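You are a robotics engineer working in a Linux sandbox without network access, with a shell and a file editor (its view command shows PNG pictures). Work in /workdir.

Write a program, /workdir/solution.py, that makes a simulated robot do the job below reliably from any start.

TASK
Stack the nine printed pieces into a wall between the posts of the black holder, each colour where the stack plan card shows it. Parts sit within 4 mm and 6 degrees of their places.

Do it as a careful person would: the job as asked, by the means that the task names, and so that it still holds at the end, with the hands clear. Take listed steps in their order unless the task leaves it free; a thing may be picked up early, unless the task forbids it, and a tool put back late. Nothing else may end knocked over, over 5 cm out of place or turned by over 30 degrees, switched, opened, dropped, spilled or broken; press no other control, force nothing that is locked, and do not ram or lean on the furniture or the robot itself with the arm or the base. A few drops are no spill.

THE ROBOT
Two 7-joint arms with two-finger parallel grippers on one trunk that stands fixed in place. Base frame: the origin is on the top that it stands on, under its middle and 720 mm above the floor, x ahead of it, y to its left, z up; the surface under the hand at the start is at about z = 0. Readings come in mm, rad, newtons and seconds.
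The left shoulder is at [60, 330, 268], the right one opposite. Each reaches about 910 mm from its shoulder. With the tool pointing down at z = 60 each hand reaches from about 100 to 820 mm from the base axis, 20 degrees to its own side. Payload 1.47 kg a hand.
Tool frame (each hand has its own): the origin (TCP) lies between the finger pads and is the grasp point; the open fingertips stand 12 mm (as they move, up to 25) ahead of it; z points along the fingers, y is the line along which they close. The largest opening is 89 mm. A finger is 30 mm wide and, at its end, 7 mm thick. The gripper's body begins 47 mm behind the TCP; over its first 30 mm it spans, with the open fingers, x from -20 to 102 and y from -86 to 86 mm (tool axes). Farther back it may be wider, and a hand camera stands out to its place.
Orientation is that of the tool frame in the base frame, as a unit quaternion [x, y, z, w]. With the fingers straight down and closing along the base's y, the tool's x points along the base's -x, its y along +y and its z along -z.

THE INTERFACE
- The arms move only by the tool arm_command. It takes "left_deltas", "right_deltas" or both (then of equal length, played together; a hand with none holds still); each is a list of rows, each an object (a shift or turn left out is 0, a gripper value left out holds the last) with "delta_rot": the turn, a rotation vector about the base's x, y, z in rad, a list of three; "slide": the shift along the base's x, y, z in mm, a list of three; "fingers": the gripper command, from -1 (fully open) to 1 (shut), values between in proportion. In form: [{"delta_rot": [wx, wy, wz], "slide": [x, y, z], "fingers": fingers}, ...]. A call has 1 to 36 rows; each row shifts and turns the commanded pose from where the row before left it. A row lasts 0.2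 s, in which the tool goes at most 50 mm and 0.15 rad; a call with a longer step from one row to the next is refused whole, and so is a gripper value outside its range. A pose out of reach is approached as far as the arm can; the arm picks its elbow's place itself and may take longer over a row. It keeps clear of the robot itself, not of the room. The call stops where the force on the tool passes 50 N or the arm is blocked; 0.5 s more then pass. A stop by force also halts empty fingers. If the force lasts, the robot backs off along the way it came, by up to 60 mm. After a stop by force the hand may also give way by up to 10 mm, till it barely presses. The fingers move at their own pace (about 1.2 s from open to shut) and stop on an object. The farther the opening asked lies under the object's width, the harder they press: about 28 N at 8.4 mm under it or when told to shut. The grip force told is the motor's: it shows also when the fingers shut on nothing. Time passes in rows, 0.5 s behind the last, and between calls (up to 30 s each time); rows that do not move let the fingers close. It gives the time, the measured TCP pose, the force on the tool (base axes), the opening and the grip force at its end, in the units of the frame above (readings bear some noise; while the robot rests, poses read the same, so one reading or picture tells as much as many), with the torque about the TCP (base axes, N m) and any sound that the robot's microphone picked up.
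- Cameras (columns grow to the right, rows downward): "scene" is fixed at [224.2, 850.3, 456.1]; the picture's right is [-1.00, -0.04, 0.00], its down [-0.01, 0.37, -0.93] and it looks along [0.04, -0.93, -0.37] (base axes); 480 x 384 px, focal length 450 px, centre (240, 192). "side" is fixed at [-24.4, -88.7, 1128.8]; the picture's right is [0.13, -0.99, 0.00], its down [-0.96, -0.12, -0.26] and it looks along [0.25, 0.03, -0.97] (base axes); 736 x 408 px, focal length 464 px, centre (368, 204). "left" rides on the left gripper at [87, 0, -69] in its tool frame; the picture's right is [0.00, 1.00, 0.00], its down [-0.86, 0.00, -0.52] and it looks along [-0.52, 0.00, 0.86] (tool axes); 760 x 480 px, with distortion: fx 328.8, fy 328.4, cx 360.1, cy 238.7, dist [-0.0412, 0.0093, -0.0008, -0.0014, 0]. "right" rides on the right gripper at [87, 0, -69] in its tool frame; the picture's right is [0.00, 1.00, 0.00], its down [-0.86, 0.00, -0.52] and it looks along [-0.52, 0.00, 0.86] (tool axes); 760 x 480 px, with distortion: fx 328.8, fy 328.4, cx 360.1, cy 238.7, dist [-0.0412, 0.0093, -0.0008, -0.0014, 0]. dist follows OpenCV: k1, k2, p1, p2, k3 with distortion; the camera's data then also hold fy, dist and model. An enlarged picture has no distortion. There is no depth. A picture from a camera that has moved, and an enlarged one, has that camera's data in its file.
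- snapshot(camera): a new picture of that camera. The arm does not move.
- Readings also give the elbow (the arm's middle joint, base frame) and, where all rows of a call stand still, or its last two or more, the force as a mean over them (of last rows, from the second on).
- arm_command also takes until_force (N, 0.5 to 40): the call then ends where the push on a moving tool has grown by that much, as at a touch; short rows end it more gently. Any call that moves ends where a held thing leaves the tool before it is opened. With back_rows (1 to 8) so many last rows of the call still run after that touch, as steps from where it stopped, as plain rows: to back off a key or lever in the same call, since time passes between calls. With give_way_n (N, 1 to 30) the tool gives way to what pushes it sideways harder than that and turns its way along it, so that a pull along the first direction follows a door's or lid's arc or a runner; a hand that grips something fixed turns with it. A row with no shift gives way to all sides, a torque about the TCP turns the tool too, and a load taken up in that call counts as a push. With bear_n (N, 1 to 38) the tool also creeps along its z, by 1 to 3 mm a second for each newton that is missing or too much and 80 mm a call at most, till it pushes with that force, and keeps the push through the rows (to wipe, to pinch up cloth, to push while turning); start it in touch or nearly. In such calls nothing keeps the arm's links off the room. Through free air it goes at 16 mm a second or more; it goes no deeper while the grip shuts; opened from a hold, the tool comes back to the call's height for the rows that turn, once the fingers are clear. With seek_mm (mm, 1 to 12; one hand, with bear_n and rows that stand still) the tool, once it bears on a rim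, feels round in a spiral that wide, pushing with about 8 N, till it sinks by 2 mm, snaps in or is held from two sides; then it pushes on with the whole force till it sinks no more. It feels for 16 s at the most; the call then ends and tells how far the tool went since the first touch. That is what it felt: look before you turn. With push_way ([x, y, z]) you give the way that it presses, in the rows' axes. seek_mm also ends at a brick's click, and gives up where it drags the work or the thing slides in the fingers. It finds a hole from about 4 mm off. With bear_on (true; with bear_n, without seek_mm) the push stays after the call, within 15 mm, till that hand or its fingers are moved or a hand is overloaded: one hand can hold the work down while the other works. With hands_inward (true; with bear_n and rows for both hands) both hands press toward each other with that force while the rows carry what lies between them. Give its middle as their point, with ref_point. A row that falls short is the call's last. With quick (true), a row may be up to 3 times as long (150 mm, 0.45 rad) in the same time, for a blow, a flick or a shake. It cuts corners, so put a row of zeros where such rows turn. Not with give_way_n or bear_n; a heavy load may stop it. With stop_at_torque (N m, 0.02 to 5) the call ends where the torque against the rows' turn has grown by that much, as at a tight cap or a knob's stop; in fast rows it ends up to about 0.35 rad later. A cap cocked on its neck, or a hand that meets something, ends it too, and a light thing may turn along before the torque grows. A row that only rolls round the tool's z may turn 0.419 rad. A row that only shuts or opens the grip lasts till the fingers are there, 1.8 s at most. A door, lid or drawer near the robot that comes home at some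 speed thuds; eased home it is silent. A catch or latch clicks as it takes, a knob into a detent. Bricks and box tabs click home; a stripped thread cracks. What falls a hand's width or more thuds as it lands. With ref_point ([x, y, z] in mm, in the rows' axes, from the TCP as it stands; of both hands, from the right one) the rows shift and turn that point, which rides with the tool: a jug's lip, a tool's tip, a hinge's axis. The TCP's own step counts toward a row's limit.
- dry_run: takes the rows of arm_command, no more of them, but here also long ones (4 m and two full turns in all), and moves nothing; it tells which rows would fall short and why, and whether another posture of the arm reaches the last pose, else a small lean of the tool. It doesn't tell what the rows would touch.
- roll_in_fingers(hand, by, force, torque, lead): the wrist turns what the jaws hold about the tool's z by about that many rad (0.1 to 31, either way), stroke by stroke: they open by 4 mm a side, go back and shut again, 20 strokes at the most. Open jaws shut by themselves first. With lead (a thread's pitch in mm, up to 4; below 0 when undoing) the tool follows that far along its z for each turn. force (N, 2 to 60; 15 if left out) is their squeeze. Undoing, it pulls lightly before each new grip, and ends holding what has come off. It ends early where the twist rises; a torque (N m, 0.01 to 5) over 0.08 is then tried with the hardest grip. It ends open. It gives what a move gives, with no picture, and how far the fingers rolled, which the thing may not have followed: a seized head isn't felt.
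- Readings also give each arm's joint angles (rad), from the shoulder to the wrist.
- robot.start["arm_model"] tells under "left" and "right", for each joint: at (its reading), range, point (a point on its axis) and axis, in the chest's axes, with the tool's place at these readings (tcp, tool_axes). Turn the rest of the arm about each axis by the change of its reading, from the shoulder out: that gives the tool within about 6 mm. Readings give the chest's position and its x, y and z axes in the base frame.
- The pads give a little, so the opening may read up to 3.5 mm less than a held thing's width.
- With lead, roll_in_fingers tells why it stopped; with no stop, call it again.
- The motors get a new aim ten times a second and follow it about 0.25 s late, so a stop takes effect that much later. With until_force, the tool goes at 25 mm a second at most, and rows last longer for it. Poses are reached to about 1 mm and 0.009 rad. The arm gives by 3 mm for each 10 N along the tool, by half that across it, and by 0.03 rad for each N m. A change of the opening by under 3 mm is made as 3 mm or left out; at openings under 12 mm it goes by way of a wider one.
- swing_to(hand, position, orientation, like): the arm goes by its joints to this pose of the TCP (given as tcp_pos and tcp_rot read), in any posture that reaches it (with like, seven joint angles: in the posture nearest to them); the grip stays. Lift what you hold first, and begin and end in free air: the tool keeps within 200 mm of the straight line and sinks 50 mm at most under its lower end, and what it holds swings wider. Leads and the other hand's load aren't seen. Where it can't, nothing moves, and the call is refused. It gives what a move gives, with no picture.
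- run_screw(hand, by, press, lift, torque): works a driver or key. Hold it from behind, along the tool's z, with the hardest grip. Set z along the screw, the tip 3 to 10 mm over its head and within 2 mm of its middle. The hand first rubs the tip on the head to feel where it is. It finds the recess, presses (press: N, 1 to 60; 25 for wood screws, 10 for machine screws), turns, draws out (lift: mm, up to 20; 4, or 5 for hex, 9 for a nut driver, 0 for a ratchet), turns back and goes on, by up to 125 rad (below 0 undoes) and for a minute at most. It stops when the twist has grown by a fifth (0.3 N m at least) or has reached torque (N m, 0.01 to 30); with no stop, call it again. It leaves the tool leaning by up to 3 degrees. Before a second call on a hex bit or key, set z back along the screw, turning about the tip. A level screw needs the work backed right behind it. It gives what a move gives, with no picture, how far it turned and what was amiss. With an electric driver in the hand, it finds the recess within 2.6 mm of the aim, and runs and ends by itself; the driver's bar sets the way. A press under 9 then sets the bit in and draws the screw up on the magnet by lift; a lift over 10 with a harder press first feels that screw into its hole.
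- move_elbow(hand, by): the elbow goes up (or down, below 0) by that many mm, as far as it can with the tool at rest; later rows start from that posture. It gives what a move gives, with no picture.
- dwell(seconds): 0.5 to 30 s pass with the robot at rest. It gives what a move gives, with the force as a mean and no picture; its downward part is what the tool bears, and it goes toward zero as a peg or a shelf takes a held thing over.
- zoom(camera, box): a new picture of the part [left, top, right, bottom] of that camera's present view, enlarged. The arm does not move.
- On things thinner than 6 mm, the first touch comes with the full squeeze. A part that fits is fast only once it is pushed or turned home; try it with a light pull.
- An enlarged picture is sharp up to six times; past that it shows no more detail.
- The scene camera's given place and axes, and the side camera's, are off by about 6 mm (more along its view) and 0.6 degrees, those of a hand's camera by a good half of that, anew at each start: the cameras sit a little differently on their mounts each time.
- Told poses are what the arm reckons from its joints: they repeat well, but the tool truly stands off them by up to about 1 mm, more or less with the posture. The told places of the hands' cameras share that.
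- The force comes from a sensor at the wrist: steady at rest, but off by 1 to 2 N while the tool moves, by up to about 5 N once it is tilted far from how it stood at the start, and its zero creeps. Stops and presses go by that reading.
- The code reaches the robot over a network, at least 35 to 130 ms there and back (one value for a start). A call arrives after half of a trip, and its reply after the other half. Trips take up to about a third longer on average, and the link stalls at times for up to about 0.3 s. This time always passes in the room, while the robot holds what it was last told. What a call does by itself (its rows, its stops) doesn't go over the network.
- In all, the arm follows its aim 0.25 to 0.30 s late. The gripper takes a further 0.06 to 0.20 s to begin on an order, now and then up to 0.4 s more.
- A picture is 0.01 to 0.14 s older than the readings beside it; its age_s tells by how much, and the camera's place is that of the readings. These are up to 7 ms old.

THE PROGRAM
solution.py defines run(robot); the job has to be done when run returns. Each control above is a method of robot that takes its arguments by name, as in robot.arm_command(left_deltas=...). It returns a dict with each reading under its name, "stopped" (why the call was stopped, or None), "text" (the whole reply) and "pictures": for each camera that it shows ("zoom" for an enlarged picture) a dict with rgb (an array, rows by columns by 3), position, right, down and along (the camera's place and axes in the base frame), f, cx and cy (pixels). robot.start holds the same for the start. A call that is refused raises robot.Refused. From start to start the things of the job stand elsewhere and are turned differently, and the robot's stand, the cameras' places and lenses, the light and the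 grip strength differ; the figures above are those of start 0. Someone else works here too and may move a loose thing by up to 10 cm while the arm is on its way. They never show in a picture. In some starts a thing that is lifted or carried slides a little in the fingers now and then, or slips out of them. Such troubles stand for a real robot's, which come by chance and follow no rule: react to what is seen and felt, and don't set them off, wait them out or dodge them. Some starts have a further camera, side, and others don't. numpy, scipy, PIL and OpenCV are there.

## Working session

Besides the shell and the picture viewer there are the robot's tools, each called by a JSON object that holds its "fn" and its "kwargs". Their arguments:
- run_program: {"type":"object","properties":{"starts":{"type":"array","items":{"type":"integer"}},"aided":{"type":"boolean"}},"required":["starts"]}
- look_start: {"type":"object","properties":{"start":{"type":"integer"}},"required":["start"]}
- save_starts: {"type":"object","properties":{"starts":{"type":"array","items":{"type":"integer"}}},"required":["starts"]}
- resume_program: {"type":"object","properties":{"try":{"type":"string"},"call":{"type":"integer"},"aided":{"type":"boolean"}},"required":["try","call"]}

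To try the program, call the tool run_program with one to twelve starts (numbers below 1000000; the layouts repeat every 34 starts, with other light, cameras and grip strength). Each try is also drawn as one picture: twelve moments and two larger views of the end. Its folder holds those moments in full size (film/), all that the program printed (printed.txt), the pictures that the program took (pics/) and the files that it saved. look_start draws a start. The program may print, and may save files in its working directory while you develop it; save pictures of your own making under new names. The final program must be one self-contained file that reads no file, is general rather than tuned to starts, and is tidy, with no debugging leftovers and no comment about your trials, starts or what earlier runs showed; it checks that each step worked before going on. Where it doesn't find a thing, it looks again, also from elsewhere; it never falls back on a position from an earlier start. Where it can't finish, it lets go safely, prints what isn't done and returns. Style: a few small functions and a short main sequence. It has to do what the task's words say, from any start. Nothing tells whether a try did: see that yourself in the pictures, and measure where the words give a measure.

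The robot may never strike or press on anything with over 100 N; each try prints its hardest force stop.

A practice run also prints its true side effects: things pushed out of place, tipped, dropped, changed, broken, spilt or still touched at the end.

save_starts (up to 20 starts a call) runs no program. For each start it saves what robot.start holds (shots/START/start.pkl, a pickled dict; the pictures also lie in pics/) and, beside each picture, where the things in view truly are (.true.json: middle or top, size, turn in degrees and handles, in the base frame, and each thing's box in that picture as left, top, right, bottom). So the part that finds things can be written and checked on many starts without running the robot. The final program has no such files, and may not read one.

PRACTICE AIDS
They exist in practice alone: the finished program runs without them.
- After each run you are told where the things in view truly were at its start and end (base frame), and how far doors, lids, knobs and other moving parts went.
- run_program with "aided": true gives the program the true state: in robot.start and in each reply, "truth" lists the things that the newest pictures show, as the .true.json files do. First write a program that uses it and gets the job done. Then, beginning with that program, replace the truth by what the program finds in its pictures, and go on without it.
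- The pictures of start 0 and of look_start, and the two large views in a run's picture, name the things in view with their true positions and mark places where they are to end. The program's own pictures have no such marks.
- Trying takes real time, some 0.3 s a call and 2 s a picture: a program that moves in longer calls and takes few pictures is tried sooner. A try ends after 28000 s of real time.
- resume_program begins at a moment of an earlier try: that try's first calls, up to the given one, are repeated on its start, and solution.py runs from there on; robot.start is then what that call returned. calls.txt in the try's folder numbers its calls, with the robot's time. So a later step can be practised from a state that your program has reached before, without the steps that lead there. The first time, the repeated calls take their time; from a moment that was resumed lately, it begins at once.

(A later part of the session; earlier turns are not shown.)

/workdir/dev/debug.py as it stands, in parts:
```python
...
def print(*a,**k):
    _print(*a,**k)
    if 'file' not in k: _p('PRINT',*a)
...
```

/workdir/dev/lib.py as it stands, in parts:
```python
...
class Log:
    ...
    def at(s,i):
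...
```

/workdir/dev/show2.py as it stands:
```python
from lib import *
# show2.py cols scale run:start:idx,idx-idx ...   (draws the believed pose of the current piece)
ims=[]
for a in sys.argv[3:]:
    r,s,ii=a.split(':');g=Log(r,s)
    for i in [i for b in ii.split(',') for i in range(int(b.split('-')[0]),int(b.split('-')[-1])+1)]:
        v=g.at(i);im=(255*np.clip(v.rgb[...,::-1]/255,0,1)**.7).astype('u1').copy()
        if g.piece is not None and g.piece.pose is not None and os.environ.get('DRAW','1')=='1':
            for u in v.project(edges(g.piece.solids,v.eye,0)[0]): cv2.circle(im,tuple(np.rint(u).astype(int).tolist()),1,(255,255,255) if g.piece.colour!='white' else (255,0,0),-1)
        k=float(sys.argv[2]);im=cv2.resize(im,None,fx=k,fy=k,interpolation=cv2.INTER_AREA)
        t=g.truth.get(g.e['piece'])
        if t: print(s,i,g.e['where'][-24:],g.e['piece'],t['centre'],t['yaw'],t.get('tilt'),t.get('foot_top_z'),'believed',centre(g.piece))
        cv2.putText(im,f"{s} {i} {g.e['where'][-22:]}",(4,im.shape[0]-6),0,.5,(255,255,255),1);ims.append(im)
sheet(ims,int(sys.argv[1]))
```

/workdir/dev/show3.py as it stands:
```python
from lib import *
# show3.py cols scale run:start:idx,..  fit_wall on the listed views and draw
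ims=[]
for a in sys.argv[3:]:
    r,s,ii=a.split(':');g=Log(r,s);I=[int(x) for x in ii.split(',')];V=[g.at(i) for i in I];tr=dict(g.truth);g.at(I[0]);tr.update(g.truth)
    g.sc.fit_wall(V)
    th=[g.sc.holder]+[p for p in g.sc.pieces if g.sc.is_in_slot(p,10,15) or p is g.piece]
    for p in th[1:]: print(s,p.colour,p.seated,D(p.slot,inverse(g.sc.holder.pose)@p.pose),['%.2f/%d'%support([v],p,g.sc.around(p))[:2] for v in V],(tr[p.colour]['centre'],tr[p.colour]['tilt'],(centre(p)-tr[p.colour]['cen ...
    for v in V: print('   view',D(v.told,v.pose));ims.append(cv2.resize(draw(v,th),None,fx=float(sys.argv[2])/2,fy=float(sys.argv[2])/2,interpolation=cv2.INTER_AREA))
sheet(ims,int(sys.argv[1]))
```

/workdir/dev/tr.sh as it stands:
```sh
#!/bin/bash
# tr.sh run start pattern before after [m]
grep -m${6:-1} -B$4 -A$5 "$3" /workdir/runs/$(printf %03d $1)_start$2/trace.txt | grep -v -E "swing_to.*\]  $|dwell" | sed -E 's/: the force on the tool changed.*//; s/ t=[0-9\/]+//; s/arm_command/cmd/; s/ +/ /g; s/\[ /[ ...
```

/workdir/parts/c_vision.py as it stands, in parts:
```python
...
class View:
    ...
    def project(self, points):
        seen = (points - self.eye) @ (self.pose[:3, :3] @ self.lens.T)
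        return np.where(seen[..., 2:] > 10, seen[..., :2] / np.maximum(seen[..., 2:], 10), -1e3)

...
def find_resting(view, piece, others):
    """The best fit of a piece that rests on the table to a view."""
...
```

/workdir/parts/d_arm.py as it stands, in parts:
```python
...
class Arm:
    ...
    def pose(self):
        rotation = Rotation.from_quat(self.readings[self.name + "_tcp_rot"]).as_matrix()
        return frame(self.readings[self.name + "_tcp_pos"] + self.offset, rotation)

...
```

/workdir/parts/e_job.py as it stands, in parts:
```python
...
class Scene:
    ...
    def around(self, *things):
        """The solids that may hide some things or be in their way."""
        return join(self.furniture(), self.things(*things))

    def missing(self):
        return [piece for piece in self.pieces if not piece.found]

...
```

{"fn": "run_program", "kwargs": {"starts": [13,25,26,27,28,29,30,31,32,33,34,37], "aided": true}}

```text
start 13: the program ran to its end; ended at 122 s after 55 calls; force stops 0; side effects: none; picture: runs/014_start13/film.png
truly, at the start (base frame, mm): teal straight piece middle [541.0, 156.0, 14.0], turned -150.0 degrees; purple t-shaped piece middle [31.0, 122.0, 14.0], turned 70.0 degrees; orange l-shaped piece middle [615.0, 368.0, 14.0], turned 155.0 degrees; pink l-shaped piece middle [183.0, -118.0, 14.0], turned -153.0 degrees; red zigzag piece middle [153.0, 80.0, 14.0], turned -124.0 degrees; green zigzag piece middle [721.0, 415.0, 14.0], turned 29.0 degrees; blue t-shaped piece middle [605.0, 534.0, 14.0], turned 64.0 degrees; white l-shaped piece middle [327.0, 2.0, 14.0], turned 14.0 degrees; yellow square piece middle [463.0, 462.0, 14.0], turned -117.0 degrees; stack plan card middle [620.0,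 23.0, 133.0], turned -134.0 degrees; filament reel middle [450.0, -266.0, 654.0], turned -135.0 degrees
truly, at the end (base frame, mm): teal straight piece middle [541.0, 156.0, 14.0], turned -150.0 degrees; purple t-shaped piece middle [31.0, 122.0, 14.0], turned 70.0 degrees; orange l-shaped piece middle [615.0, 368.0, 14.0], turned 155.0 degrees; pink l-shaped piece middle [183.0, -118.0, 14.0], turned -153.0 degrees; red zigzag piece middle [153.0, 80.0, 14.0], turned -124.0 degrees; green zigzag piece middle [721.0, 415.0, 14.0], turned 29.0 degrees; blue t-shaped piece middle [605.0, 534.0, 14.0], turned 64.0 degrees; white l-shaped piece middle [327.0, 2.0, 14.0], turned 14.0 degrees; yellow square piece middle [463.0, 462.0, 14.0], turned -117.0 degrees; filament reel middle [450.0, -266.0, 654.0], turned -135.0 degrees
Not done: not found: purple. Pieces not seen in their places: teal, orange, red, pink, white, green, yellow, purple, blue.
real 202 s, cpu 37 s, 14 pictures

start 25: the program ran to its end; ended at 954 s after 540 calls; force stops 0; side effects: none; picture: runs/014_start25/film.png
truly, at the start (base frame, mm): teal straight piece middle [413.0, 77.0, 14.0], turned -84.0 degrees; purple t-shaped piece middle [292.0, -352.0, 14.0], turned -141.0 degrees; orange l-shaped piece middle [347.0, 194.0, 14.0], turned 94.0 degrees; pink l-shaped piece middle [439.0, -437.0, 14.0], turned -105.0 degrees; red zigzag piece middle [201.0, -169.0, 14.0], turned -168.0 degrees; green zigzag piece middle [478.0, 289.0, 14.0], turned -3.0 degrees; blue t-shaped piece middle [277.0, 337.0, 14.0], turned -26.0 degrees; white l-shaped piece middle [410.0, -306.0, 14.0], turned 67.0 degrees; yellow square piece middle [226.0, 218.0, 14.0],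 turned -90.0 degrees; stack plan card middle [611.0, -38.0, 133.0], turned -88.0 degrees
truly, at the end (base frame, mm): teal straight piece middle [332.0, -8.0, 22.0], turned 90.0 degrees; purple t-shaped piece middle [332.0, 48.0, 50.0], turned -90.0 degrees; orange l-shaped piece middle [332.0, -106.0, 36.0], turned -90.0 degrees; pink l-shaped piece middle [332.0, -134.0, 36.0], turned -90.0 degrees; red zigzag piece middle [332.0, -50.0, 63.0], turned 90.0 degrees; green zigzag piece middle [332.0, -8.0, 77.0], turned -90.0 degrees; blue t-shaped piece middle [332.0, 33.0, 91.0], turned 90.0 degrees; white l-shaped piece middle [332.0, -78.0, 91.0], turned -90.0 degrees; yellow square piece middle [332.0, -148.0, 91.0], turned -90.0 degrees
The wall is built as the card shows it.
real 2117 s, cpu 139 s, 135 pictures

start 26: the program ran to its end; ended at 1056 s after 620 calls; force stops 0; side effects: none; picture: runs/014_start26/film.png
truly, at the start (base frame, mm): teal straight piece middle [451.0, 97.0, 14.0], turned -119.0 degrees; purple t-shaped piece middle [164.0, -403.0, 14.0], turned -2.0 degrees; orange l-shaped piece middle [393.0, 223.0, 14.0], turned 91.0 degrees; pink l-shaped piece middle [481.0, -417.0, 14.0], turned 14.0 degrees; red zigzag piece middle [160.0, -129.0, 14.0], turned 145.0 degrees; green zigzag piece middle [306.0, 335.0, 14.0], turned 44.0 degrees; blue t-shaped piece middle [294.0, 195.0, 14.0], turned 114.0 degrees; white l-shaped piece middle [442.0, -285.0, 14.0], turned 74.0 degrees; yellow square piece middle [179.0, 93.0, 14.0], turned -63.0 degrees; stack plan card middle [608.0, -116.0, 133.0], turned -92.0 degrees
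truly, at the end (base frame, mm): teal straight piece middle [332.0, -8.0, 22.0], turned 90.0 degrees; purple t-shaped piece middle [332.0, 48.0, 50.0], turned -89.0 degrees; orange l-shaped piece middle [332.0, -106.0, 36.0], turned -90.0 degrees; pink l-shaped piece middle [332.0, -134.0, 36.0], turned -90.0 degrees; red zigzag piece middle [332.0, -50.0, 63.0], turned -90.0 degrees; green zigzag piece middle [332.0, -9.0, 77.0], turned 90.0 degrees; blue t-shaped piece middle [332.0, 33.0, 91.0], turned -90.0 degrees; white l-shaped piece middle [332.0, -78.0, 91.0], turned -90.0 degrees; yellow square piece middle [332.0, -148.0, 91.0], turned 90.0 degrees
The wall is built as the card shows it.
real 2265 s, cpu 170 s, 155 pictures

start 27: the program ran to its end; ended at 1011 s after 606 calls; force stops 0; side effects: none; picture: runs/014_start27/film.png
truly, at the start (base frame, mm): teal straight piece middle [471.0, 105.0, 14.0], turned -92.0 degrees; purple t-shaped piece middle [327.0, -473.0, 14.0], turned -29.0 degrees; orange l-shaped piece middle [396.0, 158.0, 14.0], turned 77.0 degrees; pink l-shaped piece middle [425.0, -408.0, 14.0], turned -93.0 degrees; red zigzag piece middle [199.0, -252.0, 14.0], turned -82.0 degrees; green zigzag piece middle [503.0, 253.0, 14.0], turned -3.0 degrees; blue t-shaped piece middle [193.0, 312.0, 14.0], turned -83.0 degrees; white l-shaped piece middle [459.0, -254.0, 14.0], turned 92.0 degrees; yellow square piece middle [288.0, 207.0, 14.0], turned -91.0 degrees; stack plan card middle [617.0, -77.0, 133.0], turned -93.0 degrees
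truly, at the end (base frame, mm): teal straight piece middle [332.0, -8.0, 22.0], turned -90.0 degrees; purple t-shaped piece middle [333.0, 48.0, 50.0], turned -91.0 degrees; orange l-shaped piece middle [332.0, -106.0, 36.0], turned -90.0 degrees; pink l-shaped piece middle [332.0, -134.0, 36.0], turned -90.0 degrees; red zigzag piece middle [332.0, -50.0, 63.0], turned 90.0 degrees; green zigzag piece middle [332.0, -8.0, 77.0], turned 91.0 degrees; blue t-shaped piece middle [332.0, 34.0, 91.0], turned -90.0 degrees; white l-shaped piece middle [332.0, -78.0, 91.0], turned -90.0 degrees; yellow square piece middle [332.0, -148.0, 91.0], turned -90.0 degrees
The wall is built as the card shows it.
real 2190 s, cpu 152 s, 152 pictures

start 28: the program ran to its end; ended at 1063 s after 588 calls; force stops 0; side effects: none; picture: runs/014_start28/film.png
truly, at the start (base frame, mm): teal straight piece middle [455.0, 177.0, 14.0], turned -91.0 degrees; purple t-shaped piece middle [226.0, -358.0, 14.0], turned 168.0 degrees; orange l-shaped piece middle [367.0, 168.0, 14.0], turned 79.0 degrees; pink l-shaped piece middle [437.0, -418.0, 14.0], turned -80.0 degrees; red zigzag piece middle [136.0, -148.0, 14.0], turned -131.0 degrees; green zigzag piece middle [367.0, 356.0, 14.0], turned -23.0 degrees; blue t-shaped piece middle [155.0, 194.0, 14.0], turned 85.0 degrees; white l-shaped piece middle [419.0, -275.0, 14.0], turned 51.0 degrees; yellow square piece middle [208.0, 86.0, 14.0], turned -109.0 degrees; stack plan card middle [615.0, -36.0, 133.0], turned -87.0 degrees
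truly, at the end (base frame, mm): teal straight piece middle [332.0, -8.0, 22.0], turned -90.0 degrees; purple t-shaped piece middle [332.0, 48.0, 50.0], turned -90.0 degrees; orange l-shaped piece middle [331.0, -107.0, 36.0], turned -90.0 degrees; pink l-shaped piece middle [333.0, -135.0, 36.0], turned -90.0 degrees; red zigzag piece middle [332.0, -50.0, 63.0], turned -90.0 degrees; green zigzag piece middle [331.0, -8.0, 77.0], turned -90.0 degrees; blue t-shaped piece middle [333.0, 33.0, 91.0], turned 90.0 degrees; white l-shaped piece middle [332.0, -78.0, 91.0], turned -90.0 degrees; yellow square piece middle [332.0, -147.0, 91.0], turned 90.0 degrees
The wall is built as the card shows it.
real 2238 s, cpu 150 s, 140 pictures

start 29: the program ran to its end; ended at 934 s after 557 calls; force stops 0; side effects: none; picture: runs/014_start29/film.png
truly, at the start (base frame, mm): teal straight piece middle [599.0, 279.0, 14.0], turned -145.0 degrees; purple t-shaped piece middle [139.0, 28.0, 14.0], turned -48.0 degrees; orange l-shaped piece middle [569.0, 353.0, 14.0], turned 35.0 degrees; pink l-shaped piece middle [240.0, -100.0, 14.0], turned 113.0 degrees; red zigzag piece middle [119.0, 157.0, 14.0], turned 66.0 degrees; green zigzag piece middle [680.0, 471.0, 14.0], turned -71.0 degrees; blue t-shaped piece middle [442.0, 570.0, 14.0], turned -121.0 degrees; white l-shaped piece middle [281.0, 14.0, 14.0], turned 76.0 degrees; yellow square piece middle [431.0, 409.0, 14.0], turned -147.0 degrees
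truly, at the end (base frame, mm): teal straight piece middle [406.0, 219.0, 22.0], turned -135.0 degrees; purple t-shaped piece middle [446.0, 258.0, 50.0], turned -135.0 degrees; orange l-shaped piece middle [337.0, 149.0, 36.0], turned -135.0 degrees; pink l-shaped piece middle [317.0, 130.0, 36.0], turned -135.0 degrees; red zigzag piece middle [377.0, 189.0, 63.0], turned -134.0 degrees; green zigzag piece middle [406.0, 219.0, 77.0], turned 45.0 degrees; blue t-shaped piece middle [436.0, 248.0, 91.0], turned 45.0 degrees; white l-shaped piece middle [357.0, 170.0, 91.0], turned -135.0 degrees; yellow square piece middle [307.0, 120.0, 91.0], turned 45.0 degrees; filament reel middle [450.0, -266.0, 654.0], turned -135.0 degrees
The wall is built as the card shows it.
real 2110 s, cpu 148 s, 143 pictures

start 30: the program ran to its end; ended at 978 s after 545 calls; force stops 0; side effects: none; picture: runs/014_start30/film.png
truly, at the start (base frame, mm): teal straight piece middle [491.0, 488.0, 14.0], turned -70.0 degrees; purple t-shaped piece middle [126.0, -29.0, 14.0], turned -142.0 degrees; orange l-shaped piece middle [387.0, 529.0, 14.0], turned 98.0 degrees; pink l-shaped piece middle [440.0, -131.0, 14.0], turned -96.0 degrees; red zigzag piece middle [205.0, 219.0, 14.0], turned -84.0 degrees; green zigzag piece middle [328.0, 687.0, 14.0], turned -111.0 degrees; blue t-shaped piece middle [223.0, 701.0, 14.0], turned 100.0 degrees; white l-shaped piece middle [443.0, 165.0, 14.0], turned 45.0 degrees; yellow square piece middle [191.0, 473.0, 14.0], turned -43.0 degrees; stack plan card middle [612.0, 177.0, 133.0], turned -91.0 degrees
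truly, at the end (base frame, mm): teal straight piece middle [332.0, 342.0, 22.0], turned 90.0 degrees; purple t-shaped piece middle [332.0, 398.0, 50.0], turned -89.0 degrees; orange l-shaped piece middle [332.0, 244.0, 36.0], turned -90.0 degrees; pink l-shaped piece middle [333.0, 216.0, 36.0], turned -90.0 degrees; red zigzag piece middle [333.0, 300.0, 63.0], turned 91.0 degrees; green zigzag piece middle [333.0, 342.0, 77.0], turned -89.0 degrees; blue t-shaped piece middle [333.0, 384.0, 91.0], turned -90.0 degrees; white l-shaped piece middle [332.0, 272.0, 91.0], turned -90.0 degrees; yellow square piece middle [334.0, 202.0, 91.0], turned 90.0 degrees
The wall is built as the card shows it.
real 2264 s, cpu 182 s, 140 pictures

start 31: the program ran to its end; ended at 921 s after 539 calls; force stops 0; side effects: none; picture: runs/014_start31/film.png
truly, at the start (base frame, mm): teal straight piece middle [586.0, 205.0, 14.0], turned -141.0 degrees; purple t-shaped piece middle [55.0, 131.0, 14.0], turned -68.0 degrees; orange l-shaped piece middle [575.0, 318.0, 14.0], turned 44.0 degrees; pink l-shaped piece middle [169.0, -126.0, 14.0], turned -134.0 degrees; red zigzag piece middle [178.0, 31.0, 14.0], turned -108.0 degrees; green zigzag piece middle [673.0, 399.0, 14.0], turned -93.0 degrees; blue t-shaped piece middle [527.0, 514.0, 14.0], turned -93.0 degrees; white l-shaped piece middle [319.0, 13.0, 14.0], turned 9.0 degrees; yellow square piece middle [365.0, 390.0, 14.0], turned -122.0 degrees; stack plan card middle [539.0, -39.0, 133.0], turned -137.0 degrees; filament reel middle [450.0, -266.0, 654.0], turned -135.0 degrees
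truly, at the end (base frame, mm): teal straight piece middle [406.0, 219.0, 22.0], turned 45.0 degrees; purple t-shaped piece middle [446.0, 258.0, 50.0], turned -135.0 degrees; orange l-shaped piece middle [337.0, 150.0, 36.0], turned -135.0 degrees; pink l-shaped piece middle [317.0, 130.0, 36.0], turned -135.0 degrees; red zigzag piece middle [376.0, 190.0, 63.0], turned -136.0 degrees; green zigzag piece middle [405.0, 219.0, 77.0], turned 45.0 degrees; blue t-shaped piece middle [435.0, 248.0, 91.0], turned 45.0 degrees; white l-shaped piece middle [357.0, 169.0, 91.0], turned -135.0 degrees; yellow square piece middle [307.0, 120.0, 91.0], turned -135.0 degrees; stack plan card middle [539.0, -39.0, 133.0], turned -137.0 degrees; filament reel middle [450.0, -266.0, 654.0], turned -135.0 degrees
The wall is built as the card shows it.
real 2115 s, cpu 139 s, 139 pictures

start 32: the program ran to its end; ended at 1045 s after 595 calls; force stops 0; side effects: none; picture: runs/014_start32/film.png
truly, at the start (base frame, mm): teal straight piece middle [457.0, 130.0, 14.0], turned -57.0 degrees; purple t-shaped piece middle [141.0, -429.0, 14.0], turned 35.0 degrees; orange l-shaped piece middle [346.0, 186.0, 14.0], turned 82.0 degrees; pink l-shaped piece middle [341.0, -443.0, 14.0], turned 158.0 degrees; red zigzag piece middle [105.0, -173.0, 14.0], turned 102.0 degrees; green zigzag piece middle [219.0, 362.0, 14.0], turned -126.0 degrees; blue t-shaped piece middle [248.0, 219.0, 14.0], turned 78.0 degrees; white l-shaped piece middle [346.0, -271.0, 14.0], turned -94.0 degrees; yellow square piece middle [102.0, 83.0, 14.0], turned -73.0 degrees; stack plan card middle [497.0, -163.0, 133.0], turned -88.0 degrees; tape roll middle [656.0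, 410.0, 542.0], turned -90.0 degrees
truly, at the end (base frame, mm): teal straight piece middle [282.0, -8.0, 22.0], turned 90.0 degrees; purple t-shaped piece middle [282.0, 48.0, 50.0], turned -90.0 degrees; orange l-shaped piece middle [282.0, -106.0, 36.0], turned -90.0 degrees; pink l-shaped piece middle [282.0, -134.0, 36.0], turned -90.0 degrees; red zigzag piece middle [282.0, -50.0, 63.0], turned -90.0 degrees; green zigzag piece middle [282.0, -8.0, 77.0], turned -90.0 degrees; blue t-shaped piece middle [282.0, 33.0, 91.0], turned -91.0 degrees; white l-shaped piece middle [282.0, -79.0, 91.0], turned -90.0 degrees; yellow square piece middle [282.0, -148.0, 91.0], turned -90.0 degrees
The wall is built as the card shows it.
real 2252 s, cpu 158 s, 144 pictures

start 33: the program ran to its end; ended at 1077 s after 630 calls; force stops 0; side effects: none; picture: runs/014_start33/film.png
truly, at the start (base frame, mm): teal straight piece middle [372.0, 119.0, 14.0], turned -85.0 degrees; purple t-shaped piece middle [199.0, -340.0, 14.0], turned 44.0 degrees; orange l-shaped piece middle [290.0, 166.0, 14.0], turned 54.0 degrees; pink l-shaped piece middle [331.0, -416.0, 14.0], turned -112.0 degrees; red zigzag piece middle [87.0, -189.0, 14.0], turned -112.0 degrees; green zigzag piece middle [205.0, 356.0, 14.0], turned 14.0 degrees; blue t-shaped piece middle [143.0, 245.0, 14.0], turned -86.0 degrees; white l-shaped piece middle [312.0, -291.0, 14.0], turned 108.0 degrees; yellow square piece middle [100.0, 149.0, 14.0], turned -179.0 degrees; stack plan card middle [511.0, -48.0, 133.0], turned -90.0 degrees
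truly, at the end (base frame, mm): teal straight piece middle [232.0, -8.0, 22.0], turned -90.0 degrees; purple t-shaped piece middle [232.0, 48.0, 50.0], turned -90.0 degrees; orange l-shaped piece middle [232.0, -106.0, 36.0], turned -90.0 degrees; pink l-shaped piece middle [233.0, -135.0, 36.0], turned -90.0 degrees; red zigzag piece middle [232.0, -50.0, 63.0], turned 90.0 degrees; green zigzag piece middle [229.0, -8.0, 77.0], turned -90.0 degrees; blue t-shaped piece middle [232.0, 33.0, 91.0], turned -90.0 degrees; white l-shaped piece middle [232.0, -78.0, 91.0], turned -90.0 degrees; yellow square piece middle [232.0, -148.0, 91.0], turned -90.0 degrees
Trying again: the teal piece is not where it was expected
The wall is built as the card shows it.
real 2320 s, cpu 165 s, 157 pictures

start 34: the program ran to its end; ended at 986 s after 571 calls; force stops 0; side effects: none; picture: runs/014_start34/film.png
truly, at the start (base frame, mm): teal straight piece middle [460.0, 143.0, 14.0], turned -71.0 degrees; purple t-shaped piece middle [166.0, -403.0, 14.0], turned 24.0 degrees; orange l-shaped piece middle [328.0, 180.0, 14.0], turned 111.0 degrees; pink l-shaped piece middle [330.0, -452.0, 14.0], turned -109.0 degrees; red zigzag piece middle [174.0, -249.0, 14.0], turned -126.0 degrees; green zigzag piece middle [404.0, 315.0, 14.0], turned 5.0 degrees; blue t-shaped piece middle [238.0, 303.0, 14.0], turned 177.0 degrees; white l-shaped piece middle [349.0, -296.0, 14.0], turned 94.0 degrees; yellow square piece middle [173.0, 156.0, 14.0], turned 16.0 degrees; stack plan card middle [525.0, -181.0, 133.0], turned -88.0 degrees
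truly, at the end (base frame, mm): teal straight piece middle [282.0, -8.0, 22.0], turned -90.0 degrees; purple t-shaped piece middle [283.0, 48.0, 50.0], turned -90.0 degrees; orange l-shaped piece middle [282.0, -106.0, 36.0], turned -90.0 degrees; pink l-shaped piece middle [282.0, -134.0, 36.0], turned -90.0 degrees; red zigzag piece middle [282.0, -50.0, 63.0], turned -90.0 degrees; green zigzag piece middle [282.0, -8.0, 77.0], turned 90.0 degrees; blue t-shaped piece middle [283.0, 33.0, 91.0], turned 90.0 degrees; white l-shaped piece middle [282.0, -78.0, 91.0], turned -90.0 degrees; yellow square piece middle [282.0, -148.0, 91.0], turned -90.0 degrees
The wall is built as the card shows it.
real 2223 s, cpu 154 s, 144 pictures

start 37: the program ran to its end; ended at 1351 s after 771 calls; force stops 0; side effects: none; picture: runs/014_start37/film.png
truly, at the start (base frame, mm): teal straight piece middle [621.0, 220.0, 14.0], turned -125.0 degrees; purple t-shaped piece middle [160.0, 24.0, 14.0], turned 16.0 degrees; orange l-shaped piece middle [577.0, 303.0, 14.0], turned 48.0 degrees; pink l-shaped piece middle [231.0, -122.0, 14.0], turned 105.0 degrees; red zigzag piece middle [178.0, 160.0, 14.0], turned -118.0 degrees; green zigzag piece middle [683.0, 478.0, 14.0], turned -14.0 degrees; blue t-shaped piece middle [519.0, 547.0, 14.0], turned -70.0 degrees; white l-shaped piece middle [324.0, 1.0, 14.0], turned 99.0 degrees; yellow square piece middle [499.0, 361.0, 14.0], turned -114.0 degrees; stack plan card middle [584.0, -13.0, 133.0], turned -136.0 degrees
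truly, at the end (base frame, mm): teal straight piece middle [406.0, 220.0, 22.0], turned 45.0 degrees; purple t-shaped piece middle [445.0, 259.0, 50.0], turned -134.0 degrees; orange l-shaped piece middle [337.0, 150.0, 36.0], turned -135.0 degrees; pink l-shaped piece middle [318.0, 130.0, 36.0], turned -135.0 degrees; red zigzag piece middle [377.0, 190.0, 63.0], turned -134.0 degrees; green zigzag piece middle [406.0, 220.0, 77.0], turned 46.0 degrees; blue t-shaped piece middle [436.0, 248.0, 91.0], turned -134.0 degrees; white l-shaped piece middle [356.0, 171.0, 91.0], turned -135.0 degrees; yellow square piece middle [308.0, 120.0, 91.0], turned -135.0 degrees
Trying again: the wall has changed
The wall is built as the card shows it.
real 2973 s, cpu 288 s, 204 pictures
```

```bash
cd /workdir/dev; grep -E "pic|PRINT|MOUNT" ../runs/014_start13/trace.txt; python show2.py 4 .5 14:13:2-13; python - <<'E'
from lib import *
g=Log(14,13)
for i in range(len(g.L)):
    v=g.at(i);p=g.P['purple'];f=find_resting(v,p,g.sc.around(p,*g.sc.missing()))
    print(i,g.arm.name,v.eye,v.project(np.array([31.,122,14])),f[:3],None if f.pose is None else f.pose[:3,3])
E
```

```text
  #4 pic 0 snapshot survey/calibrate/look_at
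  #7 pic 1 snapshot survey/calibrate/look_at
  #10 pic 2 snapshot survey/calibrate/look_at
MOUNT left [-1.49 -1.24 -2.9  -0.11 -0.08  0.01] holder [ 376.77  190.73   -0.01    0.01   -0.01 -135.12]
  #15 pic 3 snapshot survey/calibrate/look_at
  #18 pic 4 snapshot survey/calibrate/look_at
  #22 pic 5 snapshot survey/calibrate/look_at
MOUNT right [-2.48  3.24  4.26  0.27 -0.03 -0.16] holder [ 376.92  189.75   -0.02   -0.      0.01 -135.27]
  #27 pic 6 snapshot survey/search/look_at
  #31 pic 7 snapshot survey/search/look_at
  #34 pic 8 snapshot survey/search/look_at
  #38 pic 9 snapshot survey/search/look_at
  #42 pic 10 snapshot survey/search/look_at
  #46 pic 11 snapshot survey/search/look_at
  #49 pic 12 snapshot survey/search/look_at
  #54 pic 13 snapshot survey/search/look_at
PRINT Not done: not found: purple. Pieces not seen in their places: teal, orange, red, pink, white, green, yellow, purple, blue.
PRINT real 202 s, cpu 37 s, 14 pictures
0 left [507.5 345.6 260.4] [145.1 243.8] (np.float64(0.271075790902099), 45, np.False_) [ 72.  151.8  34.1]
1 left [282.5 274.5 310.3] [-106.8  315.7] (0, 0, False) None
2 left [259.1  45.5 293. ] [776.7 617.3] (0, 0, False) None
3 right [461.4 325.6 296.9] [186.1 424.1] (0, 0, False) None
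4 right [298.1 323.3 291.3] [-70.1 317.5] (0, 0, False) None
5 right [193.7  62.4 237.7] [1057.7 -356.1] (0, 0, False) None
6 left [663.3 270.2 301.3] [774.4 497.5] (0, 0, False) None
7 right [ 93.4 -16.7 314.3] [358.6   8.6] (np.float64(0.8582338206754917), 54, np.False_) [ 33.6 109.2  13.6]
8 right [179.8 109.2 257.9] [ 412.6 -343.5] (0, 0, False) None
9 left [403.2 693.  271.3] [-376.9  559.9] (0, 0, False) None
10 right [ 128.2 -210.2  209.8] [405.6 303.9] (0, 0, False) None
11 left [278.3 310.3 244.3] [ -78.  -384.5] (0, 0, False) None
12 left [523.3 342.2 286.2] [-1000. -1000.] (0, 0, False) None
13 right [ 370.2 -264.7  298.5] [327.7 417.1] (np.float64(0.33191017205308154), 101, np.False_) [ 29.3 116.8  13.6]
```

View /workdir/dev/m.png

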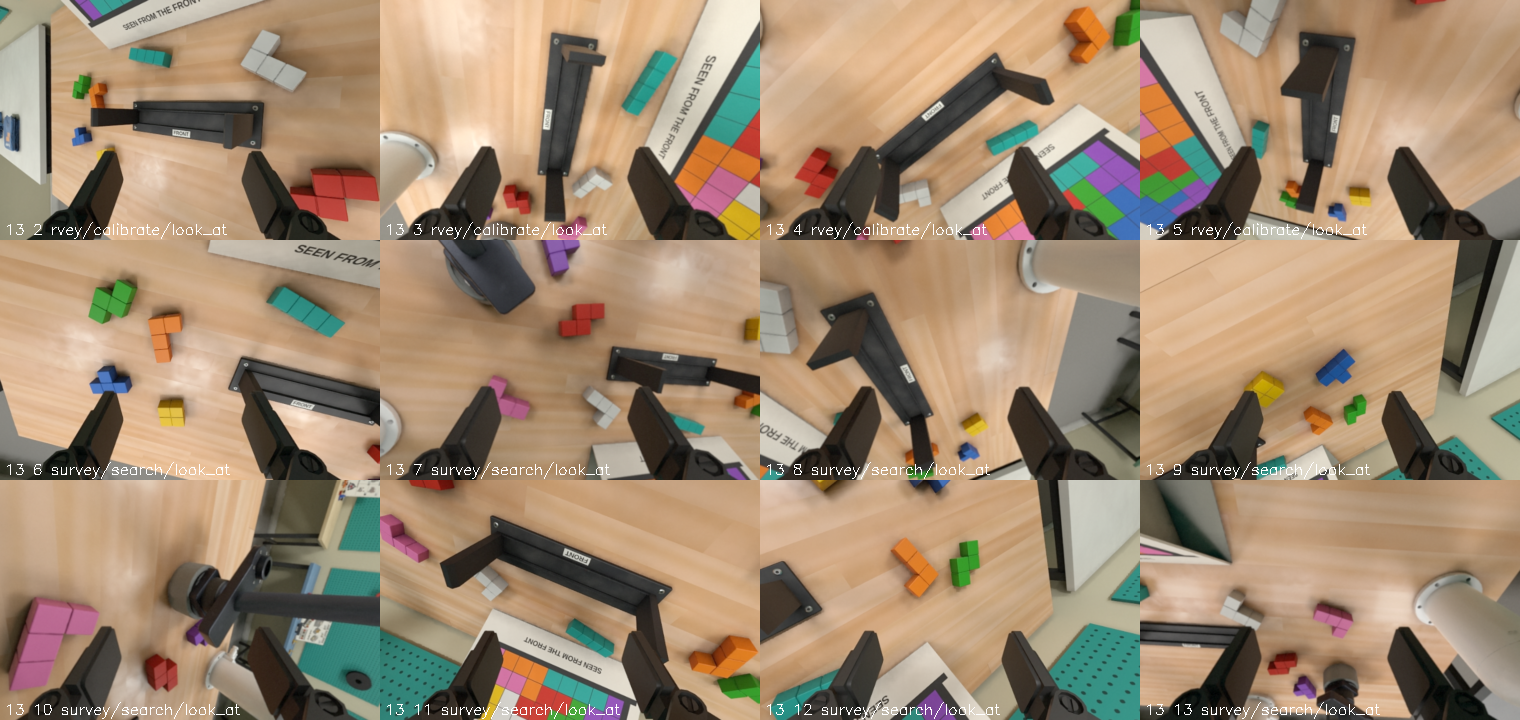

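```bash
cd /workdir/dev && ./tr.sh 14 33 "PRINT Trying" 22 6; echo; ./tr.sh 14 37 "PRINT Trying" 30 25; grep -E "PLAN|PRINT" ../runs/014_start37/trace.txt | cut -c1-150 | tail -22
```

```text
 #17 pic 3 snapshot survey/calibrate/look_at
 #20 pic 4 snapshot survey/calibrate/look_at
 #24 pic 5 snapshot survey/calibrate/look_at
MOUNT right [-1.36 0.27 4.66 0.15 -0.18 0.02] holder [232.08 -49.84 -0. 0.02 -0.02 -89.96]
 #27 pic 6 snapshot survey/search/look_at
 #30 pic 7 snapshot survey/search/look_at
PLAN teal left cost 17.3 at [371.88 119.23 13.61] tilt 45 w 27 -> [271.85 270.19 55.61] 45
 #34 left cmd w=43.7 F=[-0.4 2.9 1.8] 
 #35 pic 8 snapshot pick/confirm
PRINT Trying again: the teal piece is not where it was expected
 #37 left cmd w=88.8 F=[1.3 -1.2 -1.5] 
 #39 pic 9 snapshot take_stock/search/look_at
PLAN teal left cost 16.6 at [371.6 117.47 13.61] tilt 45 w 27 -> [291.84 290.2 55.62] 45

 #309 left cmd w=27.1 F=[-3.4 2.4 -1.3]  slide [2.01 0.53 3.07] err [-1.61 0.27 -1.37 -0.17 0.2 0.04]
 #310 left cmd w=27.1 F=[-3.1 2.6 -1.6]  slide [1.61 -0.27 2.39] err [-1.01 0.77 -0.89 -0.17 0.2 0.15]
 #311 left cmd w=27.1 F=[-0.8 0.8 -0.5] stopped in row 1 (left hand) slide [0.8 -0.98 -0.11] err [-1. 0.78 0.31 -0.06 0.25 0.04]
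 #312 left cmd w=27.1 F=[-0.6 0.7 0.3] stopped in row 5 (left hand) slide [1. -0.78 -5.31] err [-1. 0.68 2.71 -0.06 0.25 0.04]
 #314 pic 79 snapshot set_in_wall/measure_wall
 #315 pic 80 zoom set_in_wall/measure_wall
 wall tea 0.67/73 ora? 0.30/46 red 0.82/136 pin? 0.76/72
 HOLD True [-0.38 -0.39 -0.22 -0.11 0.06 -0.19] 0.84 72
 wall tea 1.00/68 ora 0.90/53 red 0.98/132 pin? 0.83/70
 MEASURE 2 slot off [1.07 -1.56 -1.93 -0.14 -0.6 0.22] vs truth [3.49 -0.83 -2.4 ]
 entry [-0.7 -0.2]
 #316 left cmd w=27.1 F=[-2.6 1.6 -1.4]  slide [1.44 -0.7 3.03] err [-0.74 0.9 -0.93 0.35 0.06 -0.14]
 #317 left cmd w=27.1 F=[-2.9 1.9 -1.7]  slide [0.74 -0.9 1.66] err [-0.54 0.8 -1.06 0.35 0.06 -0.14]
 #318 left cmd w=27.1 F=[-2.3 1.2 -1. ] stopped in row 1 (left hand) slide [0.74 -0.58 0.06] err [-0.74 0.78 0.14 0.29 -0.09 -0.14]
 #319 left cmd w=27.1 F=[-1.8 1.4 -1. ] stopped in row 3 (left hand) slide [0.74 -0.78 -5.14] err [-0.84 0.58 5.04 0.29 -0.09 -0.25]
 #321 pic 81 snapshot set_in_wall/measure_wall
 #322 pic 82 zoom set_in_wall/measure_wall
 wall tea? 0.98/68 ora 0.87/59 red 0.97/134 pin? 0.85/77
 HOLD True [0.22 0.08 -0.41 -0.1 0.09 -0.07] 0.85 77
 wall tea? 0.98/68 ora 0.95/60 red 0.98/134 pin? 0.86/77
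PRINT Trying again: the wall has changed
 #323 left cmd w=27.1 F=[0.1 -0.3 -0.9]  slide [-0.2 -0.3 130. ] err [1.3 -0.8 0.4 -0.53 -0.23 0.5 ]
 #325 pic 83 snapshot take_stock/put_down
 HOLD True [3.11 1.25 -1.92 -0.05 1.09 0.44] 0.90 78
 #327 pic 84 snapshot take_stock/put_down/set_on_table
 HOLD True [-0.35 0.11 0.03 -0.04 0.39 0.32] 0.92 83
 #328 left cmd w=27.1 F=[2. -0.9 -1.1]  slide [0.29 0.34 -41.69] err [-0.49 -0.74 -0.11 0.14 -0.06 -0.21]
 #329 left cmd w=27.1 F=[2.3 -0.7 -0.5] stopped in row 7 (left hand) slide [0.49 0.74 -15.89] err [-0.19 -0.04 8.29 0.06 -0.09 -0.08]
 #330 pic 85 snapshot take_stock/put_down/set_on_table
 HOLD True [0.05 0.09 0.14 -0.12 0.19 0.12] 0.93 83
 #331 left cmd w=43.7 F=[2.1 -0.7 -0.7] 
 #332 left cmd w=43.7 F=[2.1 -0.5 -0.8] 
 slide [23.74 20.12 62.74] err [-0.64 -0.32 0.16 0. 0. 0. ]
 #333 pic 86 snapshot take_stock/put_down/set_on_table/confirm
 #335 left cmd w=88.8 F=[0.2 0.7 -0.1] 
 #337 pic 87 snapshot take_stock/inspect_wall/look_at
 #340 pic 88 snapshot take_stock/inspect_wall/look_at
PLAN pink right cost 16.3 at [ 222.73 -117.27   13.59] tilt 45 w 55 -> [ 198.43 -194.53   48.6 ] 45
PLAN pink right cost 17.5 at [ 200.11 -191.72   48.57] tilt 15 w 27 -> [287.64 443.31  27.7 ] 48
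PLAN pink left cost 3.9 at [288.09 443.38  27.69] tilt 27 w 27 -> wall 0
PRINT Trying again: the wall has changed
PLAN red left cost 9.0 at [380.16 192.96  63.19] tilt 1 w 27 -> [329.84 458.1   27.65] 0
PLAN orange left cost 10.8 at [344.98 159.75  29.09] tilt 1 w 27 -> [570.45 447.66  20.58] 0
PLAN teal left cost 5.3 at [408.35 221.79  22.72] tilt 1 w 27 -> wall 0
PLAN orange left cost 4.1 at [570.84 448.02  20.58] tilt 0 w 27 -> wall 0
PLAN red left cost 3.2 at [331.32 456.76  27.63] tilt 0 w 27 -> wall 0
PLAN pink left cost 3.8 at [303.78 289.57  27.72] tilt 27 w 27 -> wall 0
PLAN white right cost 22.7 at [316.68   7.    13.59] tilt 45 w 27 -> [259.79 414.59  34.66] 45
PLAN white left cost 7.0 at [258.88 415.3   34.66] tilt 45 w 27 -> wall 45
PLAN green left cost 18.2 at [683.52 477.9   13.61] tilt 60 w 27 -> [273.71 428.95  29.19] 52
PLAN green left cost 3.7 at [272.89 428.15  29.2 ] tilt 30 w 27 -> wall 15
PLAN yellow left cost 11.7 at [499.82 362.4   13.64] tilt 60 w 55 -> [415.55 402.84  27.62] 30
PLAN yellow left cost 2.8 at [415.84 403.53  27.63] tilt 0 w 27 -> wall 0
PLAN purple right cost 31.2 at [150.32  23.22  13.59] tilt 45 w 55 -> [315.92 443.74  41.65] 45
PLAN purple left cost 3.7 at [316.49 440.43  41.63] tilt 0 w 27 -> wall 0
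PLAN blue left cost 17.8 at [528.79 555.43  13.61] tilt 60 w 27 -> [457.32 445.92  34.09] 52
PLAN blue left cost 4.5 at [457.45 445.02  34.09] tilt 15 w 27 -> wall 30
PRINT The wall is built as the card shows it.
PRINT real 2973 s, cpu 288 s, 204 pictures
```

```bash
cd /workdir/dev && grep -E "MOUNT|MEASURE|wall |INSPECT|PRINT|zoom" ../runs/014_start37/trace.txt | sed -E 's/ +/ /g; s/\[ /[/g; s/ zoom set_in_wall.measure_wall//' | cut -c1-130 | head -78;  python show3.py 2 1 14:37:79,80 14:37:87,88
```

```text
MOUNT left [2.53 4.09 5.83 0.39 -0.5 0.12] holder [376.22 188.48 -0.01 0.01 -0.03 -135.02]
MOUNT right [-1.37 3.49 2.02 -0.01 -0.07 -0.82] holder [376.39 190.08 -0. -0.02 0.02 -134.12]
PLAN teal left cost 4.3 at [400.62 444.99 13.61] tilt 0 w 27 -> wall 0
 #106 pic 27
 MEASURE 2 slot off [10.8 -59.59 28.58 0.04 0.48 0.33] vs truth [0.49 -0.45 0.2 ]
 #112 pic 29
 MEASURE 2 slot off [-0.68 0.61 18.85 0.42 0.11 -0.25] vs truth [-0.6 0.2 0.45]
 #119 pic 31
 wall tea? 0.92/145
 wall tea? 0.92/145
 MEASURE 2 slot off [0.41 0.42 1.27 0.13 -0.25 -0.19] vs truth [-0.92 0.02 0.87]
 #124 pic 33
 wall tea 0.81/216
 wall tea 0.82/216
 MEASURE 2 slot off [0.67 0.32 1.27 0.14 -0.15 0.12] vs truth [-0.66 -0.08 0.86]
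PLAN orange left cost 6.9 at [427.79 473.93 48.6 ] tilt 60 w 27 -> wall 30
 #155 pic 40
 wall tea 0.96/131
 wall tea 0.97/132
 MEASURE 2 slot off [-8.29 -57.63 51.89 0.45 0.13 -0.01] vs truth [0.19 1.28 -0.5 ]
 #161 pic 42
 wall tea 0.97/127
 wall tea 0.97/128
 MEASURE 2 slot off [1.2 -0.26 38.95 0.31 1.19 -0.14] vs truth [-0.28 0.1 -0.59]
 #168 pic 44
 wall tea 0.84/52 ora? 0.76/124
 wall tea 0.92/52 ora? 0.94/120
 MEASURE 2 slot off [-1.13 -0.5 0.24 0.13 0.1 -0.11] vs truth [-1.32 -0.15 -1.16]
 #173 pic 46
 wall tea 0.97/193 ora 0.93/172
 wall tea 0.98/193 ora 0.94/172
 MEASURE 2 slot off [-0.79 -0.61 0.24 0.15 0.25 -0.22] vs truth [-0.94 1.15 -0.19]
PLAN red left cost 3.2 at [331.74 345.19 27.62] tilt 0 w 27 -> wall 0
 #219 pic 57
 wall tea 0.97/158 ora 0.90/189
 wall tea 0.97/158 ora 0.92/189
 MEASURE 2 slot off [2.92 -58.57 49.58 0.13 0.24 -0.14] vs truth [-0.06 0.43 -0.8 ]
 #225 pic 59
 wall tea 0.97/122 ora 0.89/170
 wall tea 0.96/122 ora 0.92/170
 MEASURE 2 slot off [-1.37 -0.88 40.91 -0.05 -0.18 0.18] vs truth [-0.3 -0.65 -0.49]
 #232 pic 61
 wall tea 0.95/43 ora 0.89/132 red? 0.81/112
 wall tea 0.94/43 ora 0.91/134 red? 0.95/112
 MEASURE 2 slot off [-0.68 0.46 -0.39 0.23 -0.39 0.2 ] vs truth [-0.33 -0.02 0.21]
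 #237 pic 63
 wall tea 0.96/101 ora 0.93/136 red 0.96/175
 wall tea 0.96/101 ora 0.94/136 red 0.97/175
 MEASURE 2 slot off [-0.57 0.29 -0.4 0.27 -0.21 0.41] vs truth [-0.22 -0.19 0.2 ]
PLAN pink left cost 3.9 at [288.09 443.38 27.69] tilt 27 w 27 -> wall 0
 #295 pic 74
 wall tea 0.97/73 ora 0.94/147 red 0.96/176
 wall tea 0.96/71 ora 0.94/146 red 0.97/176
 MEASURE 2 slot off [-7.92 -59.09 105.28 -0.52 0.54 -0.02] vs truth [0.2 0.26 -1.03]
 #301 pic 76
 wall tea 0.93/73 ora 0.97/127 red 0.97/172
 wall tea 0.93/73 ora 0.97/127 red 0.97/172
 MEASURE 2 slot off [-0.06 -0.64 95.54 -0.09 -0.21 0.16] vs truth [0.17 -0.54 -0.88]
 #308 pic 78
 wall tea 0.91/73 ora 0.99/37 red 0.96/136 pin? 0.65/69
 wall tea 0.92/73 ora 0.97/47 red 0.97/136 pin? 0.86/66
 MEASURE 2 slot off [2.2 -1.19 -2.22 -0.25 -1.66 -0.22] vs truth [2.62 -1.1 -2.81]
 #315 pic 80
 wall tea 0.67/73 ora? 0.30/46 red 0.82/136 pin? 0.76/72
 wall tea 1.00/68 ora 0.90/53 red 0.98/132 pin? 0.83/70
 MEASURE 2 slot off [1.07 -1.56 -1.93 -0.14 -0.6 0.22] vs truth [3.49 -0.83 -2.4 ]
 #322 pic 82
 wall tea? 0.98/68 ora 0.87/59 red 0.97/134 pin? 0.85/77
 wall tea? 0.98/68 ora 0.95/60 red 0.98/134 pin? 0.86/77
PRINT Trying again: the wall has changed
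 wall tea? 0.92/167 ora? 0.82/188 red? 0.89/256
 wall tea? 0.92/166 ora? 0.89/190 red? 0.89/256
PLAN teal left cost 5.3 at [408.35 221.79 22.72] tilt 1 w 27 -> wall 0
 #382 pic 99
 MEASURE 2 slot off [8.87 -60.11 28.12 0.12 1.43 -0.06] vs truth [-0.03 -0.99 -0.27]
 #388 pic 101
 MEASURE 2 slot off [-0.64 -0.03 18.24 0.62 0.01 -0.14] vs truth [-0.55 -0.45 -0.16]
 #395 pic 103
37 teal True [-1.8  0.   1.3  0.2  0.4  0. ] ['0.00/0', '0.67/73'] ([408.0, 222.0, 22.0], 90, array([ 1.1, -0.4,  0.9]))
37 orange False [-1.3 -0.8  0.2  0.1  0.6 -0.7] ['0.00/0', '0.30/46'] ([339.0, 153.0, 36.0], 90, array([ 2.1,  0.1, -0.2]))
37 red True [-2.1  0.3 -0.4  0.3  0.2  0.5] ['0.97/29', '0.78/107'] ([379.0, 191.0, 63.0], 90, array([ 0.4, -0.9,  0.2]))
37 pink False [ 0.3 -1.1 -1.6 -0.3 -0.4 -0.1] ['0.75/53', '0.81/19'] ([319.0, 132.0, 36.0], 90, array([ 2.7, -0.4, -2. ]))
   view [-0.7  0.3  0.5  0.   0.  -0. ]
   view [-0.5  0.3 -1.  -0.1  0.   0. ]
37 teal False [-4.5 -0.1  1.2  0.1 -1.1 -0.2] ['0.98/90', '0.84/77'] ([408.0, 222.0, 22.0], 90, array([-1.6, -0.6,  0.8]))
37 orange False [-4.7  0.3  0.5  0.7  1.4 -1.5] ['0.91/94', '0.68/94'] ([340.0, 153.0, 36.0], 90, array([-0.5,  0.3, -0. ]))
37 red False [-4.5  0.5 -0.3  0.3  0.1  0.6] ['0.96/128', '0.83/128'] ([380.0, 192.0, 63.0], 90, array([-0.7, -0.8,  0.3]))
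37 pink False [-109.8 -120.7  -14.9   -1.2  -26.5   -5.3] ['0.13/144', '0.76/144'] ([307.0, 290.0, 18.0], 90, array([ 1.5, -1. ,  0.3]))
   view [ 0.1 -0.1  0.1 -0.   0.   0.1]
   view [ 0.2 -0.  -0.   0.  -0.   0. ]
```

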